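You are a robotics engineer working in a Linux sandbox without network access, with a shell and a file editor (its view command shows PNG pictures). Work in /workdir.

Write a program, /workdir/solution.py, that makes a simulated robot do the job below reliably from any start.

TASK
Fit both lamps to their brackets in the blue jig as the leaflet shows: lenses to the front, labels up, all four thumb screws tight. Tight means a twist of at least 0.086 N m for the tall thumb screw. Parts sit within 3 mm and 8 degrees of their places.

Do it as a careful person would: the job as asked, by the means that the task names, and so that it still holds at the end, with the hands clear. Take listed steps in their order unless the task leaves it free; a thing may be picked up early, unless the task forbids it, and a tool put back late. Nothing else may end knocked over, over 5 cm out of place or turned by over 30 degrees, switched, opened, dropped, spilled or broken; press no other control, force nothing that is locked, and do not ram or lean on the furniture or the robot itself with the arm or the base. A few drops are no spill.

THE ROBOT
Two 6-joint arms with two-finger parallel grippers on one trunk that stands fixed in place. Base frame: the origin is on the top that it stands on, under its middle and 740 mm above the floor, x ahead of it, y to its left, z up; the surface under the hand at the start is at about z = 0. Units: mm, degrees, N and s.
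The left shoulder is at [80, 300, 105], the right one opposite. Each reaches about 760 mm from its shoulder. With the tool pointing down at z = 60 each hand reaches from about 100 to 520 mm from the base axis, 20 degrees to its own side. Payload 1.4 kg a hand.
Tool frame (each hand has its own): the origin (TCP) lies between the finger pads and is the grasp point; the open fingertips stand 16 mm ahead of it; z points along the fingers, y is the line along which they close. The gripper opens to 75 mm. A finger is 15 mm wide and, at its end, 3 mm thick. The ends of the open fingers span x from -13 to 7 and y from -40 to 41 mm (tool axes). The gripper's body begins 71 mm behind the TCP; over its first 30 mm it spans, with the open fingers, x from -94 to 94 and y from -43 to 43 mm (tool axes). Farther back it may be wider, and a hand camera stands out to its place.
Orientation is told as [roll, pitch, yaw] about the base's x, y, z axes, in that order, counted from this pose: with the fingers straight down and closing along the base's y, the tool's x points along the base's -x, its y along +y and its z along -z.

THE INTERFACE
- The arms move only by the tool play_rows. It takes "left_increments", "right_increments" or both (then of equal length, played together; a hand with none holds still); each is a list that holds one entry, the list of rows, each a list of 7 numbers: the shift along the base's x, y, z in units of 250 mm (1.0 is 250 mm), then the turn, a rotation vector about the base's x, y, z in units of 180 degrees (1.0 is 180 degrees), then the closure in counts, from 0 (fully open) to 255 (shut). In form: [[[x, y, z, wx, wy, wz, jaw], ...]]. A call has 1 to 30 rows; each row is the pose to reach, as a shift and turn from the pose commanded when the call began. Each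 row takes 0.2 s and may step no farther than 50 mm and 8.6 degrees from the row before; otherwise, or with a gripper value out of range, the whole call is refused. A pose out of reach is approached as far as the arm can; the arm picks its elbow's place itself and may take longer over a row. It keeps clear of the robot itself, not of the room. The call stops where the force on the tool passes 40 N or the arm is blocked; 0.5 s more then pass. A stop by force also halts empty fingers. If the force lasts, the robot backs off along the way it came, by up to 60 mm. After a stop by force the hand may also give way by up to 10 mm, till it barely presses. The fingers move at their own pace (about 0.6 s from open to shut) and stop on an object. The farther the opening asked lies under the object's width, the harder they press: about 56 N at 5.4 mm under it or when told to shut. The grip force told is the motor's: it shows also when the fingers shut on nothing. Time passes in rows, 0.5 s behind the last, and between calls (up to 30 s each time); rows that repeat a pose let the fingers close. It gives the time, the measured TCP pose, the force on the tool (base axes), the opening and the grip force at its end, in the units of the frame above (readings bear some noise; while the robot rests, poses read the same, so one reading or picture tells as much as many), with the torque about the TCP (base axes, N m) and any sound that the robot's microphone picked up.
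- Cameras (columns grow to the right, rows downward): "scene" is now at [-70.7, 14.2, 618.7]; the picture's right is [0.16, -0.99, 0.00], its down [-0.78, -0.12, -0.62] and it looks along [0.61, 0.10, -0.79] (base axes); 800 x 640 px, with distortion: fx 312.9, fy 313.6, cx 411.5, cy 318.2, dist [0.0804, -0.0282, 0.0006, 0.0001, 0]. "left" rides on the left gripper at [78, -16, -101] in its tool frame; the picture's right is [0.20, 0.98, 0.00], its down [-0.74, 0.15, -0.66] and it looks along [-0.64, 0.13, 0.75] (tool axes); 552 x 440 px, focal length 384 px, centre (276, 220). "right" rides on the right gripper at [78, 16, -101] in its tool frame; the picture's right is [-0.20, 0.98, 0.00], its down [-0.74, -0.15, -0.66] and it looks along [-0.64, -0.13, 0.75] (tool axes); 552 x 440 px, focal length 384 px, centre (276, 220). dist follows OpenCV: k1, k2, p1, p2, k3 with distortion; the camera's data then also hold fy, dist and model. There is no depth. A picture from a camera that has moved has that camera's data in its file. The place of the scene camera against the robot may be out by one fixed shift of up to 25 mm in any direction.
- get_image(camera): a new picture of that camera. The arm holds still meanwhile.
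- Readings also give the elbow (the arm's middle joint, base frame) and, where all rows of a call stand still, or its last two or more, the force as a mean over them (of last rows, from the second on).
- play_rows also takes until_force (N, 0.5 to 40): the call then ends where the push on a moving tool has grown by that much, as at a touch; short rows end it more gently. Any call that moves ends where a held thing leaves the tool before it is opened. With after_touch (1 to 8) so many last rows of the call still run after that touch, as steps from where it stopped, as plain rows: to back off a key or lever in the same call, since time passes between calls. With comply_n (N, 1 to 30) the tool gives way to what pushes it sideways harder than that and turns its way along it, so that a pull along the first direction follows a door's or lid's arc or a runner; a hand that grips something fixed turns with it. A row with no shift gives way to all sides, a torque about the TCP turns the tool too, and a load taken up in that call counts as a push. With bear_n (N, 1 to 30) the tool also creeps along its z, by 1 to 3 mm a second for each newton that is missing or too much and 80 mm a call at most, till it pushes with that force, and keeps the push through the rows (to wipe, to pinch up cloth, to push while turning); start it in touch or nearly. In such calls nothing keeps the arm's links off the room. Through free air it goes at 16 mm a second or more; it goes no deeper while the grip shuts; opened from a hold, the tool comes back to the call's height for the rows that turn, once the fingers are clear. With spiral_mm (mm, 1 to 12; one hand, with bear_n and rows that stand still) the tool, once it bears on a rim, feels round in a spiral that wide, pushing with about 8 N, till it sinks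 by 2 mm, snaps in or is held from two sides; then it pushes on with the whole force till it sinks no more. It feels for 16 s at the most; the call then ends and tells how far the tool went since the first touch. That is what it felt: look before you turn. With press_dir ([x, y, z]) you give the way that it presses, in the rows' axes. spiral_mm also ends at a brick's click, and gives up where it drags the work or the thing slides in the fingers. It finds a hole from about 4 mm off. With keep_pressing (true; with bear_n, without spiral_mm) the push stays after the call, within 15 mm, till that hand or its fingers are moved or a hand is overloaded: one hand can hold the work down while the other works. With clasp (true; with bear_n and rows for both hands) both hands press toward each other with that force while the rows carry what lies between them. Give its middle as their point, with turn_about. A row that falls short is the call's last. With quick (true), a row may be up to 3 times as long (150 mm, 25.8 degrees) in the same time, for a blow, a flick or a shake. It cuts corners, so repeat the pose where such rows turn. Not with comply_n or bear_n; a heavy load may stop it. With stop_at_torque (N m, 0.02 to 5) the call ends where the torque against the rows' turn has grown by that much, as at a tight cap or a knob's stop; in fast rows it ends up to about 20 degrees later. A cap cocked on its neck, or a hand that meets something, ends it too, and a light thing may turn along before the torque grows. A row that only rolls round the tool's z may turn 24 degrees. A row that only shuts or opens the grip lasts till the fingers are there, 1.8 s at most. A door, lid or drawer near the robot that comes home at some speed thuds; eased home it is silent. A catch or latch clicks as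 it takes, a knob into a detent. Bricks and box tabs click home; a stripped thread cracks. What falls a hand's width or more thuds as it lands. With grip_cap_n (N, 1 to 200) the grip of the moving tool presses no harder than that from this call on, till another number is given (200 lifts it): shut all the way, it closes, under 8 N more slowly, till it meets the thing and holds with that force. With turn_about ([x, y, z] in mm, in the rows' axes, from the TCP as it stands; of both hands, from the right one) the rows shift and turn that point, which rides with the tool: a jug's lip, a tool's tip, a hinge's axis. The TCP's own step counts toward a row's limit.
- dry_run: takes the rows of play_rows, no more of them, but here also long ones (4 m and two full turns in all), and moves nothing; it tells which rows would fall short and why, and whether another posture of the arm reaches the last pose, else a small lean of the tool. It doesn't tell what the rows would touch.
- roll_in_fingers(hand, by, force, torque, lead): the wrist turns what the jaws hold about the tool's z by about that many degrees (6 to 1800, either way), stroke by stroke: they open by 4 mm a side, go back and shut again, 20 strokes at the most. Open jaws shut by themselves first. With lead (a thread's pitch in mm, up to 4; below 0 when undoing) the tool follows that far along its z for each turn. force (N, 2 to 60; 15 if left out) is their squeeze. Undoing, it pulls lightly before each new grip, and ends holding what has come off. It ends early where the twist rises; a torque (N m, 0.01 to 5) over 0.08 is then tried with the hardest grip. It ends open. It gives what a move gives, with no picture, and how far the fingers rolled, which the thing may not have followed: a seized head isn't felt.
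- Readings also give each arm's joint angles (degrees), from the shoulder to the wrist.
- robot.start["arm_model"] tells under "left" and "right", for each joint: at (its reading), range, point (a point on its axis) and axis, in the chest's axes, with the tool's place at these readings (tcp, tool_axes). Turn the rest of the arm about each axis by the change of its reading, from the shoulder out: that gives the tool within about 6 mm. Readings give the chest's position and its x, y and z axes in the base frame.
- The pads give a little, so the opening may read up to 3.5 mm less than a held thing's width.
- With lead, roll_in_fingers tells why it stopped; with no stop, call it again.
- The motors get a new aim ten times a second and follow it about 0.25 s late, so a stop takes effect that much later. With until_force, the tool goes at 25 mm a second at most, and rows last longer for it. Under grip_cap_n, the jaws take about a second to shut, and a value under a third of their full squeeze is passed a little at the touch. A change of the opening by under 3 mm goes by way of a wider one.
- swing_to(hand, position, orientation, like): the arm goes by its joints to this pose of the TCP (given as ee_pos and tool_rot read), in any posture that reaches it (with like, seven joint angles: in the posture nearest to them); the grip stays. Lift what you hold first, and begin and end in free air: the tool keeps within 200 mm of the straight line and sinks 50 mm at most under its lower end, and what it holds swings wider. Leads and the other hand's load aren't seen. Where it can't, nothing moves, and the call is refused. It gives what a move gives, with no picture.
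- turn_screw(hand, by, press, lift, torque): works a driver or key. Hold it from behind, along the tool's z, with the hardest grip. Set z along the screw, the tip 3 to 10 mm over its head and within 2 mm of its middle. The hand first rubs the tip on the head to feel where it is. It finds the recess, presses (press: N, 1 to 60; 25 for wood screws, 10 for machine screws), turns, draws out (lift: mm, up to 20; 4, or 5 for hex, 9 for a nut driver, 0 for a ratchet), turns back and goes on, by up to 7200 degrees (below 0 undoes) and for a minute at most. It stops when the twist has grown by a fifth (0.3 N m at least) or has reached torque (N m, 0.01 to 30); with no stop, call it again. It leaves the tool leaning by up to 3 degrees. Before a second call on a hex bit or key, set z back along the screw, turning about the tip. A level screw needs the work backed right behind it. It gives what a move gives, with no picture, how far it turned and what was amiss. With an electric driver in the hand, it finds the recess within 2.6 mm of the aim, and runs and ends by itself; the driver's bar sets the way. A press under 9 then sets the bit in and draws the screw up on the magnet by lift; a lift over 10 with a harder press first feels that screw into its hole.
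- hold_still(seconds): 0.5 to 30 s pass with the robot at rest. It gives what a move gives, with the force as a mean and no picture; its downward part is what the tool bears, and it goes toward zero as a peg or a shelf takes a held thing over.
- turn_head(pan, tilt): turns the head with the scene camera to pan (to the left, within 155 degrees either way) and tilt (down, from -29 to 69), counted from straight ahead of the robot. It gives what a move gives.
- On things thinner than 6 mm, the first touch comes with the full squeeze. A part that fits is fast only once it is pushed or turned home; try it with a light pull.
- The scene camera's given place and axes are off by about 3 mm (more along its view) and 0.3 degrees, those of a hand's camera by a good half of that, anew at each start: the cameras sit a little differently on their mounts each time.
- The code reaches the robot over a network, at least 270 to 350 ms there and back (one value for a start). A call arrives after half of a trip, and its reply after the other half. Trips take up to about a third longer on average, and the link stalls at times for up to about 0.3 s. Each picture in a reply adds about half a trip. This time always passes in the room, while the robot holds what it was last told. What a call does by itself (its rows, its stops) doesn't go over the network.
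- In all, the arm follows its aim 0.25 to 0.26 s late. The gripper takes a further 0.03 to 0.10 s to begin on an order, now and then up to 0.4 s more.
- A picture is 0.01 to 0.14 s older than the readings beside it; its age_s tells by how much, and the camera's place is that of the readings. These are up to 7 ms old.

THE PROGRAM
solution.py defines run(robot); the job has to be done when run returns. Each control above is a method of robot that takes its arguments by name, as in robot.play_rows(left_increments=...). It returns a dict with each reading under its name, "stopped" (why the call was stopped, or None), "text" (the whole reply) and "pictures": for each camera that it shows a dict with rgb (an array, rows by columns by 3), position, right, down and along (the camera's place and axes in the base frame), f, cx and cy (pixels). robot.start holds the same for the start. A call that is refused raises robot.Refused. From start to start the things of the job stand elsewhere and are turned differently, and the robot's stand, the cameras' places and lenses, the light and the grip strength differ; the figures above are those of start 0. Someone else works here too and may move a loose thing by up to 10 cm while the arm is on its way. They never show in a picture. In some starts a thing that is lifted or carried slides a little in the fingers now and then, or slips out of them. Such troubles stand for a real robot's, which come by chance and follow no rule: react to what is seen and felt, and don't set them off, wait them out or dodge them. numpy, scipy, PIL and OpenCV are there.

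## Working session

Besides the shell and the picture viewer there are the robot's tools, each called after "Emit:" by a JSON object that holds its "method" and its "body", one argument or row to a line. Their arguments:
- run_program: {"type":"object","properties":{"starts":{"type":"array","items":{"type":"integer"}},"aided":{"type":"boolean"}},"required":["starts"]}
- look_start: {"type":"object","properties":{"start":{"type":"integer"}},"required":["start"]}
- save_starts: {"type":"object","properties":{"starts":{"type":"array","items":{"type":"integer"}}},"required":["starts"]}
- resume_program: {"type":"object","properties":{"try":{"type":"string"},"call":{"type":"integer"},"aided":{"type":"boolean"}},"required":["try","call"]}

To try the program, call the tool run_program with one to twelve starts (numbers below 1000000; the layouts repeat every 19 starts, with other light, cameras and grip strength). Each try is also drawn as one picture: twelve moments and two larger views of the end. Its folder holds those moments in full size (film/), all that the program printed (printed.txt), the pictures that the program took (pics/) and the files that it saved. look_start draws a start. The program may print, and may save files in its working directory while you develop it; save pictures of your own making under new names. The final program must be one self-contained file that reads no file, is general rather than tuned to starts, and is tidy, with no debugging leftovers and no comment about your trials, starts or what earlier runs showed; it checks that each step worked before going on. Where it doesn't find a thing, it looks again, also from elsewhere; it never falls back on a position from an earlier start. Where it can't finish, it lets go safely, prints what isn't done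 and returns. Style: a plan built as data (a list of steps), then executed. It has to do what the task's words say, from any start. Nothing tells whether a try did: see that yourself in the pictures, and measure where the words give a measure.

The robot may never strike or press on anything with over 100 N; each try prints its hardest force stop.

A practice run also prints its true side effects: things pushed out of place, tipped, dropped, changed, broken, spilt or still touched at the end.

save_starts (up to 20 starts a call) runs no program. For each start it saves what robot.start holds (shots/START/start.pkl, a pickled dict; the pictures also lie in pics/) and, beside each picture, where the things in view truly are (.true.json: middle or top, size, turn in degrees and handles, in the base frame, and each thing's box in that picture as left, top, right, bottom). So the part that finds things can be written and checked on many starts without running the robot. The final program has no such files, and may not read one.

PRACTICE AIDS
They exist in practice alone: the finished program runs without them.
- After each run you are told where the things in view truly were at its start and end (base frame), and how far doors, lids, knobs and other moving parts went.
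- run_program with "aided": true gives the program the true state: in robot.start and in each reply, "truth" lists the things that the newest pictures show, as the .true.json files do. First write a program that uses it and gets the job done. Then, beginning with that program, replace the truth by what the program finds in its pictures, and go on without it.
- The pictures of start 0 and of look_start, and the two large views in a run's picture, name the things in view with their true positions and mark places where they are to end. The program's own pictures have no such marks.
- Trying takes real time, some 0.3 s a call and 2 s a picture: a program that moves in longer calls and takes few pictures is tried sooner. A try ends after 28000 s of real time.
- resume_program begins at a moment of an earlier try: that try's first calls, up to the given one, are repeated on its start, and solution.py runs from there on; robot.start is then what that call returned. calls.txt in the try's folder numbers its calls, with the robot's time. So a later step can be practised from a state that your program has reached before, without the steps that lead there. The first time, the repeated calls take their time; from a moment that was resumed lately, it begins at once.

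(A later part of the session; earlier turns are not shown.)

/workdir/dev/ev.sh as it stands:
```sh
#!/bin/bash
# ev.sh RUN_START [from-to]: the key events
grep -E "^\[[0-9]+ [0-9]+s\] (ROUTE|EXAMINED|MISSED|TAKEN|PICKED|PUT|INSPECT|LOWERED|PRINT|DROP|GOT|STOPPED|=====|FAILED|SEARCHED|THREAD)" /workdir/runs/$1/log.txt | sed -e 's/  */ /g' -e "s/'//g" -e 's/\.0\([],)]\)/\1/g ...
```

```bash
cd /workdir; ls runs/036_start145; grep -nE "^\[(18[5-9]|19[0-4]|20[7-9]|21[0-6]|22[7-9]|23[0-9]) " runs/036_start145/log.txt | cut -c1-330; cat dev/hook.py | head -150
```

```text
calls.txt
ck
dbg
film
film.png
log.txt
pics
printed.txt
solution.py
441:[185 479s]   sight SCREW share 0.97 n 29 at [249.01  16.4   59.26] moved [-0.99  0.48 -1.65  0.   -0.    0.  ]
442:[185 479s] PICKED left True [-0.59 -0.93 -0.19] 19.2 [247.64  17.1   60.82] lean 1 
443:[187 488s]     play l 30 at [444.26 230.39 112.37] q-cmd [-0.18 -0.55 -0.28  0.22  1.26  0.19] open 19.2 56.8 F [1.7, 2.2, 0.7]
444:[187 488s] > press_lamp
445:[188 490s]     play r 1 at [ 274.12 -597.66  199.99] q-cmd [-0.16 -0.24 -0.19  0.03 -0.31 -0.23] open 0.0 44.0 F [0.3, 0.5, -1.1]
446:[189 497s]     play r 28 at [433.05 108.81 191.84] q-cmd [ 0.11 -0.92  0.98  0.1   0.53  0.66] open 0.0 43.8 F [-5.3, -2.7, -3.3]
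447:[190 501s]     play r 13 at [435.24 111.44 159.94] q-cmd [ 0.02  0.02  0.52 -0.28  0.02  0.2 ] open 0.0 44.1 F [1.9, 0.7, -0.3]
448:[191 504s]     play r 9 at [436.37 112.01 164.13] q-cmd [-0.09  0.1  -0.29  0.04 -0.25  0.14] open 0.0 43.5 F [0.2, 0.2, -0.1]
449:[191 504s]   settle right 2 calls [ 0.34  0.48  1.72  0.27 -0.07  0.03] bias [-0.01 -0.2  -0.33  0.15 -0.05 -0.08]
450:[192 510s] STOPPED play_rows: stopped in row 24 (right hand): the arm was blocked (hand on something outside); the commanded pose is now the measured one
451:[192 510s]   NOTE play_rows {'stopped in row 24 (right hand)': 'the arm was blocked (hand on something outside); the commanded pose is now the measured one'}
452:[194 513s]     play r 15 at [437.91 115.   156.8 ] q-cmd [ -0.09  -4.52  -3.9  -10.48  -3.94  -0.29] open 0.0 43.8 F [0.5, 0.1, 0.9]
453:[194 513s] PRINT Could not fit and tighten the rear lamp's left screw: the right hand was stopped in row 24 (right hand): the arm was blocked (hand on something outside); the commanded pose is now the measured one.
454:[194 513s] > regroup
475:[208 550s]     BRACKET [445.76 128.06  62.59] head 2 lean 0 True 0
476:[208 550s]     BRACKET [309.62 122.01  63.43] head 1 lean 0 True 0
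477:[208 550s]     LAMP [444.13 126.3  107.74] head 2 lean 0 True 0
478:[208 550s]     LAMP [310.51 122.43 108.66] head 2 lean 0 True 0
479:[208 550s]     SCREW [175.98 -55.22  20.5 ] head 0 lean 0 False 0
480:[208 550s]     SCREW [164.96  43.91  20.5 ] head 0 lean 0 False 0
481:[208 550s]     SCREW [169.9   -5.79  20.5 ] head 0 lean 0 False 0
482:[208 550s]     BRACKET [ 347.48 -588.83   14.5 ] head 105 lean 90 False 0
483:[208 550s] TRUTH []
484:[208 550s] checkpoint regrouped
485:[210 560s]     play l 26 at [444.76 231.03 115.28] q-cmd [-0.3  -0.59 -0.91  1.06  1.15 -0.05] open 19.2 56.6 F [-0.4, -0.6, 1.0]
486:[210 560s] > press_lamp
487:[211 561s]     play r 1 at [ 272.54 -597.33  198.72] q-cmd [-0.13  0.11 -0.49  0.68  0.3   0.43] open 0.0 41.4 F [0.4, -1.8, 1.6]
488:[212 568s]     play r 28 at [431.99 107.89 190.61] q-cmd [ 0.1  -1.17  1.53 -0.1   0.39  0.47] open 0.0 41.4 F [-5.8, -4.1, -3.1]
489:[213 572s]     play r 13 at [436.07 110.72 161.91] q-cmd [-0.14  0.29 -0.44  0.45 -0.2   0.03] open 0.0 41.3 F [2.5, 2.5, 1.2]
490:[213 572s]   settle right 1 calls [ 0.3  -0.4  -0.01 -0.06  0.16  0.02] bias [ 0.02 -0.26 -0.2   0.01 -0.   -0.06]
491:[214 578s] STOPPED play_rows: stopped in row 24 (right hand): the arm was blocked (hand on something outside); the commanded pose is now the measured one
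492:[214 578s]   NOTE play_rows {'stopped in row 24 (right hand)': 'the arm was blocked (hand on something outside); the commanded pose is now the measured one'}
493:[216 580s]     play r 15 at [437.18 114.56 156.52] q-cmd [ -0.    -4.97  -3.07 -11.24  -3.71  -0.08] open 0.0 41.7 F [0.7, 0.2, 1.0]
494:[216 580s] PRINT Could not fit and tighten the rear lamp's left screw: the right hand was stopped in row 24 (right hand): the arm was blocked (hand on something outside); the commanded pose is now the measured one.
495:[216 580s] > regroup
511:[227 610s]   sight NEST share 0.97 n 82 at [310.73 122.16  62.84] moved [ 2.07 -0.9   0.63  0.05  0.33 -0.13]
512:[227 610s]   sight LAMP share 0.82 n 143 at [312.33 121.68 110.85] moved [ 1.34 -0.44  2.01  0.39 -5.48 -0.05]
513:[227 610s] INSPECT LAMP 0 True True []
514:[227 610s] > survey
515:[228 618s]     play r 29 at [ 273.77 -596.97  199.14] q-cmd [ 0.02  0.13 -0.58  0.65  0.26  0.57] open 74.8 0.0 F [1.7, -0.2, 0.8]
516:[230 619s]     BRACKET [445.76 128.06  62.59] head 2 lean 0 True 0
517:[230 619s]     BRACKET [309.62 122.01  63.43] head 1 lean 0 True 0
518:[230 619s]     LAMP [443.93 124.47 106.83] head 2 lean 0 True 0
519:[230 619s]     LAMP [311.   122.12 108.84] head 1 lean 0 True 0
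520:[230 619s]     SCREW [175.98 -55.22  20.5 ] head 0 lean 0 False 0
521:[230 619s]     SCREW [164.96  43.91  20.5 ] head 0 lean 0 False 0
522:[230 619s]     SCREW [169.9   -5.79  20.5 ] head 0 lean 0 False 0
523:[230 619s]     BRACKET [ 342.28 -589.2    14.5 ] head 105 lean 90 False 0
524:[230 619s] TRUTH []
525:[230 619s] checkpoint regrouped
526:[232 629s]     play l 26 at [443.16 231.35 112.88] q-cmd [-0.35 -0.69 -0.35  0.81  1.26 -0.05] open 19.2 57.4 F [-1.5, -1.1, 0.5]
527:[232 629s] > press_lamp
528:[233 631s]     play r 1 at [ 273.67 -596.88  199.04] q-cmd [ 0.02  0.09 -0.52  0.62  0.26  0.57] open 0.0 39.3 F [1.1, -1.1, 1.9]
529:[234 637s]     play r 28 at [433.17 106.37 190.86] q-cmd [ 0.03 -0.61  0.31  0.62  0.34  0.44] open 0.0 38.7 F [-3.7, -3.6, -2.8]
530:[235 642s]     play r 13 at [435.44 108.56 161.03] q-cmd [-0.12 -0.02  0.12  0.05 -0.22 -0.01] open 0.0 39.4 F [1.8, 1.2, 0.5]
531:[235 642s]   settle right 1 calls [-0.24 -0.66  0.01  0.03  0.03  0.08] bias [ 0.05 -0.21 -0.29  0.03  0.05 -0.03]
532:[236 647s]     play r 15 at [438.22 111.13 151.74] q-cmd [  0.04  -4.33  -3.82 -10.09  -3.01  -0.69] open 0.0 39.2 F [3.3, 1.2, 12.4]
533:[236 647s]   ease right [ 2.54  1.91  0.71  0.22 -0.61  0.01] [ -0.  -0. -12.]
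534:[236 647s] HELD [ -6.1  -15.6   89.52] [3.3, 1.2, 12.4]
535:[237 652s]     play l 14 at [442.24 197.17 111.84] q-cmd [ 0.03 -0.39  0.17  0.16  0.07 -0.03] open 19.2 57.2 F [-0.6, -0.1, -1.3]
536:[238 655s]     play l 9 at [443.8  199.12 110.35] q-cmd [-0.22  0.04 -0.09  0.22  0.17 -0.04] open 19.2 56.4 F [0.4, 0.3, 0.2]
537:[238 655s]   settle left 2 calls [ 0.38  1.49  0.28  0.21 -0.15  0.21] bias [-0.05 -0.11 -0.33  0.03 -0.12 -0.04]
538:[239 655s]   sight NEST share 0.90 n 112 at [442.95 126.55  58.4 ] moved [-1.37 -0.18 -3.82  0.26 -0.11  0.42]

# ======== dev hooks
import pickle as _pk, os as _os, time as _time, traceback as _tb
np.set_printoptions(precision=2,suppress=True,linewidth=200)
_N={'call':0,'pic':0,'t':0}; _VIEWS=[]
NAME={id(JIG):'JIG',id(NEST):'NEST',id(BRACKET):'BRACKET',id(LAMP):'LAMP',id(SCREW):'SCREW'}
class Spy:
    def __init__(s,r): _N['robot']=s; s.r=r; s.start=r.start; s.Refused=r.Refused; s.verbose=False
    def __getattr__(s,n):
        f=getattr(s.r,n)
        def g(**k):
            o=f(**k); _N['call']+=1
            if 't' in o: _N['t']=o['t']
            if _N['t']>_N.get('cap',3400): raise RuntimeError('time cap')
            if o.get('pictures') and o.get('truth'): _N['truth']=o['truth']
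            if o.get('stopped'): say(f"STOPPED {n}: {o['stopped']}")
            extra={a:b for a,b in o.items() if not a.startswith(('left_','right_','chest','head','right joints','left joints')) and a not in('stops so far','stopped','text','t','pictures','taken','truth')}
            if extra: say('  NOTE',n,extra)
            return o
        return g
_LOG=open('log.txt','w')
def say(*a): print(f"[{_N['call']} {_N['t']:.0f}s]",*a,flush=True,file=_LOG)
def tell(*a): say(*a); print(f"[{_N['call']} {_N['t']:.0f}s]",*a,flush=True)
_vi=View.__init__
def _vinit(s,p):
    _vi(s,p); s.no=_N['call']; s.items=[]; _VIEWS.append(s)
    while len(_VIEWS)>1: _flush(_VIEWS.pop(0))
View.__init__=_vinit
def _flush(v):
    _os.makedirs('dbg',exist_ok=True)
    d={k:x for k,x in v.__dict__.items() if k not in('smooth','blueness','brightness','rgb','blocked')}
    d['png']=cv2.imencode('.jpg',v.rgb[...,::-1],[1,96,cv2.IMWRITE_JPEG_SAMPLING_FACTOR,cv2.IMWRITE_JPEG_SAMPLING_FACTOR_444])[1]; d['blocked']=np.packbits(v.blocked)
    _pk.dump(d,open(f'dbg/{v.no:04d}.pkl','wb'))
_fi=Fit.__init__
def _finit(s,view,shape,guess,doubt,reach=8.0,others=()):
    _fi(s,view,shape,guess,doubt,reach,others)
    view.items.append(dict(name=NAME.get(id(shape),'?'),pose=s.pose,guess=guess,share=s.share,support=s.support,doubt=doubt,reach=reach,others=[(NAME.get(id(a)),b) for a,b in others]))
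Fit.__init__=_finit
_sight=Cell.sight
def _s(s,view,shape,pose,*a,**k):
    f=_sight(s,view,shape,pose,*a,**k); say('  sight',NAME.get(id(shape)),f'share {f.share:.2f} n {f.support:.0f} at',f.place[:3,3],'moved',gap(f.place,pose)); return f
Cell.sight=_s
_settle=Arm.settle
def _st(s,goal,*a,**k):
    c=_N['call']; m=_settle(s,goal,*a,**k); say('  settle',s.hand,f"{_N['call']-c} calls",gap(s.pose,goal),'bias',s.bias); return m
Arm.settle=_st
_play=Arm.play
def _pl(s,path,*a,**k):
    try: return _play(s,path,*a,**k)
    finally: say('    play',s.hand[0],len(path),'at',s.pose[:3,3],'q-cmd',s.joints-path[-1]+s.bias,'open',s.opening,s.reply[s.hand+'_gripper_force'],'F',s.reply[s.hand+'_wrist_force'])
Arm.play=_pl
_ease=Arm.ease
def _ea(s,*g,**k):
    o=_ease(s,*g,**k); say('  ease',s.hand,gap(s.pose,g[-1]),k.get('push','')); return o
Arm.ease=_ea
_look=Arm.look
def _lk(s):
    v=_look(s); v.hand=s.hand; v.tool=s.pose; v.mount=s.mount; v.opening=s.opening; return v
Arm.look=_lk
def things(cell):
    for t in cell.things: say('   ',NAME[id(t.shape)],t.pose[:3,3],f'head {heading(t.pose):.0f} lean {lean(t.pose):.0f}',t.fitted,round(getattr(t,'score',0),2))
class _P(_pk.Pickler):
    def persistent_id(s,o):
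        if isinstance(o,Spy): return 'robot'
        if isinstance(o,Shape): return NAME[id(o)]
        if isinstance(o,type) and o.__name__ in('Cell','Arm','Chain','Thing'): return o.__name__
def checkpoint(cell,tag=''):
    _os.makedirs('ck',exist_ok=True)
    for a in cell.arms.values(): a.reply={k:v for k,v in a.reply.items() if k!='pictures'}
    def enc(o):
        if isinstance(o,(Cell,Arm,Chain,Thing,Screwing)):
            if id(o) not in memo: memo[id(o)]=d={'__cls':type(o).__name__}; d.update({k:enc(v) for k,v in o.__dict__.items()})
            return memo[id(o)]
        if isinstance(o,Spy): return ('__ref','robot')
        if isinstance(o,Shape): return ('__ref',NAME[id(o)])
        if isinstance(o,list): return [enc(v) for v in o]
        if isinstance(o,set): return ('__done',[k for k,(_,st) in enumerate(PLAN) if st in o])
        if isinstance(o,dict): return {k:enc(v) for k,v in o.items()}
        return o
    memo={}; _pk.dump(enc(cell),open(f"ck/{_N['call']:04d}.pkl",'wb')); say('checkpoint',tag)
def restore(path,robot):
    memo={}; G=globals()
    def dec(o):
        if isinstance(o,dict) and '__cls' in o:
            if id(o) not in memo:
                memo[id(o)]=n=object.__new__(G[o['__cls']]); n.__dict__.update({k:dec(v) for k,v in o.items() if k!='__cls'})
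            return memo[id(o)]
        if isinstance(o,tuple) and len(o)==2 and isinstance(o[0],str) and o[0]=='__ref': return robot if o[1]=='robot' else G[o[1]]
        if isinstance(o,tuple) and len(o)==2 and isinstance(o[0],str) and o[0]=='__done': return G.get('_Done',set)(PLAN[k][1] for k in o[1])
        if isinstance(o,list): return [dec(v) for v in o]
        if isinstance(o,dict): return {k:dec(v) for k,v in o.items()}
        return o
    _N['call']=int(_os.path.basename(path)[:4])
    return dec(_pk.load(open(path,'rb')))
_run=run
def run(robot):
    try: main(Spy(robot))
    except Exception: tell(_tb.format_exc()[-700:])
    finally:
        for v in _VIEWS: _flush(v)

def truth(robot,tag='',near=(300,20),cam='right'):
    o=robot.get_image(camera=cam); T=o.get('truth') or []
    if isinstance(T,dict): T=T.get('things',T)
    say('      TRUE',tag,[(t['name'].split()[-1],t['centre'],t['yaw'],t['tilt'],{k:v for k,v in t.items() if k not in('name','centre','yaw','tilt','size','box','foot_top_z')}) for t in T if abs(t['centre'][0]-near[0])<50 and abs(t['centre'][1]-near[1])<90])
    return o

_AIDED=[None]
def near_truth(cam,at,r=75,names=('screw','bracket','lamp')):
    "aided only: the true things near a point"
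    robot=_N['robot']
    if 'truth' not in robot.start and not _AIDED[0]: return ''
    T=robot.get_image(camera=cam).get('truth') or []
    return [(t['name'].split()[-1],[float(c) for c in t['centre']],t['yaw'],t['tilt']) for t in T if t['name'].split()[-1] in names and norm(np.array(t['centre'][:2])-at[:2])<r]
def _wrap(name,after):
    G=globals(); f=G[name]
    def g(*a,**k):
        say('>',name)
        o=f(*a,**k); after(o,*a,**k); return o
    G[name]=g
_wrap('lower_into',lambda o,cell,arm,n,x:say('LOWERED',o,x,gap(arm.pose@arm.load.pose,seat_of(arm.load.shape,cell.nest(n,arm))),near_truth(arm.hand,cell.nest(n)[:3,3])))
_wrap('take',lambda o,cell,arm,th,g:say('TAKEN',NAME[id(th.shape)],arm.hand,g.working,gap(th.pose,inv(g.pose)),arm.opening))
_wrap('take_screw',lambda o,cell,arm,th,g:say('PICKED',arm.hand,g.working,(th.pose-inv(g.pose))[:3,3],arm.opening,(arm.pose@th.pose)[:3,3],f'lean {lean(arm.pose@th.pose):.0f}',near_truth(arm.hand,arm.pose[:3,3],35)))
_wrap('put_down',lambda o,cell,arm,P:say('PUT',NAME[id(cell.things[-1].shape)],arm.hand,P[:3,3],f'lean {lean(P):.0f}',cell.things[-1].pose[:3,3],near_truth(arm.hand,P[:3,3],50)))
_wrap('inspect',lambda o,cell,arm,sh,n:say('INSPECT',NAME[id(sh)],n,o,(seat_part,sh,n) in cell.done,last_truth(cell.nest(n)[:3,3],50)))
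_wrap('regroup',lambda o,cell:checkpoint(cell,'regrouped'))
_wrap('search_table',lambda o,cell,sh:say('SEARCHED'))
def last_truth(at,r): return [(t['name'].split()[-1],[float(c) for c in t['centre']],t['yaw'],t['tilt']) for t in _N.get('truth',[]) if t['name'].split()[-1] in('screw','bracket','lamp') and norm(np.array(t['centre'][:2])-at[:2])<r]
def _tilt(t): return np.degrees(np.arccos(np.clip(t.pose[2,0] if t.shape is LAMP else t.pose[2,2],-1,1)))
_ex=examine
def examine(cell,th):
    m=th.middle; n=NAME[id(th.shape)]; say('> examine'); _ex(cell,th); there=th in cell.things
    say('EXAMINED',n,m,'->',(NAME[id(th.shape)],th.middle.round(),f'tilt {_tilt(th):.0f} lean {lean(th.pose):.0f}',th.in_holder) if there else None,last_truth(th.middle,50))
_ph=plan_handling
def plan_handling(cell,things,use):
    t0=_time.time(); w=_ph(cell,things,use); out=''
    for e in w.route:
        a,g,P=w.poses(e); T=P@g.pose
        out+=f" {'take' if e[0]==TAKE else 'put'} {a.hand[0]}{'*' if g.working else ''} ({P[0,3]:.0f},{P[1,3]:.0f}) tilt{lean(P):.0f} lean{180-lean(T):.0f} c{w.costs[e]:.0f}"
    say('ROUTE',NAME[id(w.thing.shape)],f'{w.total:.0f} n{w.weighed.sum()} {_time.time()-t0:.1f}s',out); return w
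_pu=pick_up
def pick_up(cell,arm,th,g):
    say('> pick_up'); o=_pu(cell,arm,th,g)
    if not o: say('MISSED',NAME[id(th.shape)],th.doubtful,th.middle,last_truth(th.middle,120))
    return o
_wrap('grip_lamp',lambda o,cell,arm,n:say('GRIPPED',arm.pose[:3,3]-cell.nest(n)[:3,3],arm.opening,arm.reply[arm.hand+'_wrist_force'],near_truth(arm.hand,cell.nest(n)[:3,3])))
_wrap('press_lamp',lambda o,cell,arm,n:say('HELD',arm.pose[:3,3]-cell.nest(n)[:3,3],arm.reply[arm.hand+'_wrist_force']))
def _sv(o,cell,*a):
    things(cell); say('TRUTH',[(t['name'].split()[-1],[int(c) for c in t['centre']],t['yaw'],t['tilt']) for t in _N.get('truth',[]) if 'leaflet' not in t['name']])
_wrap('survey',_sv)
```

```bash
cd /workdir; ls dev/*.md *.md 2>/dev/null
```

```text
(no output)
```

```bash
cd /workdir; dev/ev.sh 036_start148 170 | grep -vE "ROUTE|INSPECT" | tail -50; for r in runs/036_start*; do echo $r $(grep -E "THREAD" $r/log.txt | awk '{print substr($4,1,1)}' | tr -d '\n'); done
```

```text
[121 310s] ===== done seat_part [BRACKET, 0]
[137 351s] TAKEN LAMP left True [ 0.67 -0.47 0.42 0.45 0.33 0.12] 71.2
[148 390s] LOWERED True 0 [-0.89 -0.77 3.47 -0.52 -0.53 -0.25] 
[154 401s] ===== done seat_part [LAMP, 1]
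[171 445s] TAKEN LAMP left True [ 1.46 -0.28 -1.72 0.01 -0.11 0.06] 71.2
[179 474s] LOWERED True 0 [-0.83 -0.05 1.93 -0.53 -0.12 -0.3 ] 
[185 484s] ===== done seat_part [LAMP, 0]
[191 503s] EXAMINED SCREW [292.99 -52.49 8.85] -> (SCREW, array([290., -52., 11.]), tilt 0 lean 0, np.False_) []
[206 549s] PICKED left True [1.16 0.23 0.67] 19.4 [172.16 -83.41 56.93] lean 0 
[222 610s] THREAD True (0.5, 0) [ 0.67 -0.36 5.78] 
[305 951s] ===== done fit_screw [left, 1]
[321 991s] PICKED left True [-1.02 -0.21 -0.59] 19.6 [292.64 -54.97 57.11] lean 1 
[337 1053s] THREAD True (0.5, 0) [ 1.42 -0.67 1.89] 
[408 1341s] ===== done fit_screw [left, 0]
[422 1374s] PICKED right True [ 0.91 -0.12 0.53] 19.2 [ 187.89 -132.12 62.11] lean 1 
[436 1432s] THREAD False (0.5, 0) [ 1.72 -0.4 17.03] 
[447 1472s] THREAD True (1.7, 0) [-0.8 0.68 4.92] 
[509 1703s] ===== done fit_screw [right, 1]
[523 1737s] PICKED right True [ 0.16 -0.28 0.09] 19.4 [153.6 -37.53 60.64] lean 0 
[537 1796s] THREAD False (0.5, 0) [-2.49 -0.97 19.64] 
[547 1833s] THREAD False (1.7, 0) [-0.81 -0.99 18.59] 
[557 1872s] THREAD False (-0.9, 0) [-3.76 -0.54 20.07] 
[567 1909s] THREAD False (0.5, 1.4) [-1.4 0.43 19.2 ] 
[578 1950s] THREAD False (0.5, -1.4) [-0.29 -2.64 18.48] 
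[588 1987s] THREAD False (2.4, 1.2) [ 0.78 0.61 20.13] 
[599 2030s] THREAD False (2.4, -1.2) [ 0.26 -1.99 20.85] 
[599 2030s] PRINT Could not fit and tighten the front lamps right screw: the screw does not take in its thread.
[616 2082s] PUT SCREW right [ 345 -240 12.5] lean 0 [ 345.07 -240.66 15.5 ] 
[621 2093s] EXAMINED SCREW [ 345.06 -240.68 11.85] -> (SCREW, array([ 344., -238., 10.]), tilt 0 lean 0, np.False_) []
[633 2122s] PICKED right True [ 0.57 -0.45 0.33] 19.6 [ 342.16 -238.31 48.51] lean 0 
[648 2181s] THREAD False (0.5, 0) [-1 -0.69 19.01] 
[659 2222s] THREAD False (1.7, 0) [-1.97 -0.93 19.39] 
[670 2265s] THREAD False (-0.9, 0) [-4.12 0.15 20.17] 
[681 2307s] THREAD False (0.5, 1.4) [-1.12 1.02 19.4 ] 
[691 2345s] THREAD False (0.5, -1.4) [-1.67 -2.44 19.56] 
[701 2384s] THREAD False (2.4, 1.2) [-0.31 -0.02 19.88] 
[711 2421s] THREAD False (2.4, -1.2) [-0.46 -1.94 19.57] 
[711 2421s] PRINT Could not fit and tighten the front lamps right screw: the screw does not take in its thread.
[728 2474s] PUT SCREW right [ 345 -240 12.5] lean 0 [ 344.87 -240.15 16 ] 
[733 2485s] EXAMINED SCREW [ 344.84 -240.17 12.35] -> (SCREW, array([ 343., -238., 10.]), tilt 0 lean 0, np.False_) []
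[746 2519s] PICKED right True [-0.39 0.87 -0.23] 19.4 [ 344.12 -239.01 50.55] lean 0 
[759 2573s] THREAD False (0.5, 0) [-1.56 -0.86 18.24] 
[769 2612s] THREAD False (1.7, 0) [-1.23 0.01 18.65] 
[779 2650s] THREAD False (-0.9, 0) [-3.6 -0.2 19.31] 
[790 2691s] THREAD False (0.5, 1.4) [-1.67 0.77 18.86] 
[802 2734s] THREAD True (0.5, -1.4) [-0.68 0.1 5.22] 
[859 2946s] ===== done fit_screw [right, 0]
[863 2952s] ===== done check_lamps []
[865 2965s] ===== done clear_hands []
[865 2965s] PRINT Both lamps are fitted and all four screws are tight.
runs/036_start135 TFTTFT
runs/036_start136 TTTT
runs/036_start137 TTFTFT
runs/036_start139 FTFTFTT
runs/036_start140 TTTT
runs/036_start142 TTTFFT
runs/036_start143 FTTTT
runs/036_start144 TTFTFT
runs/036_start145 TTFFFTFFT
runs/036_start147 TTTFFFFT
runs/036_start148 TTFTFFFFFFFFFFFFFFFFFFT
runs/036_start151 TFFFTTT
```

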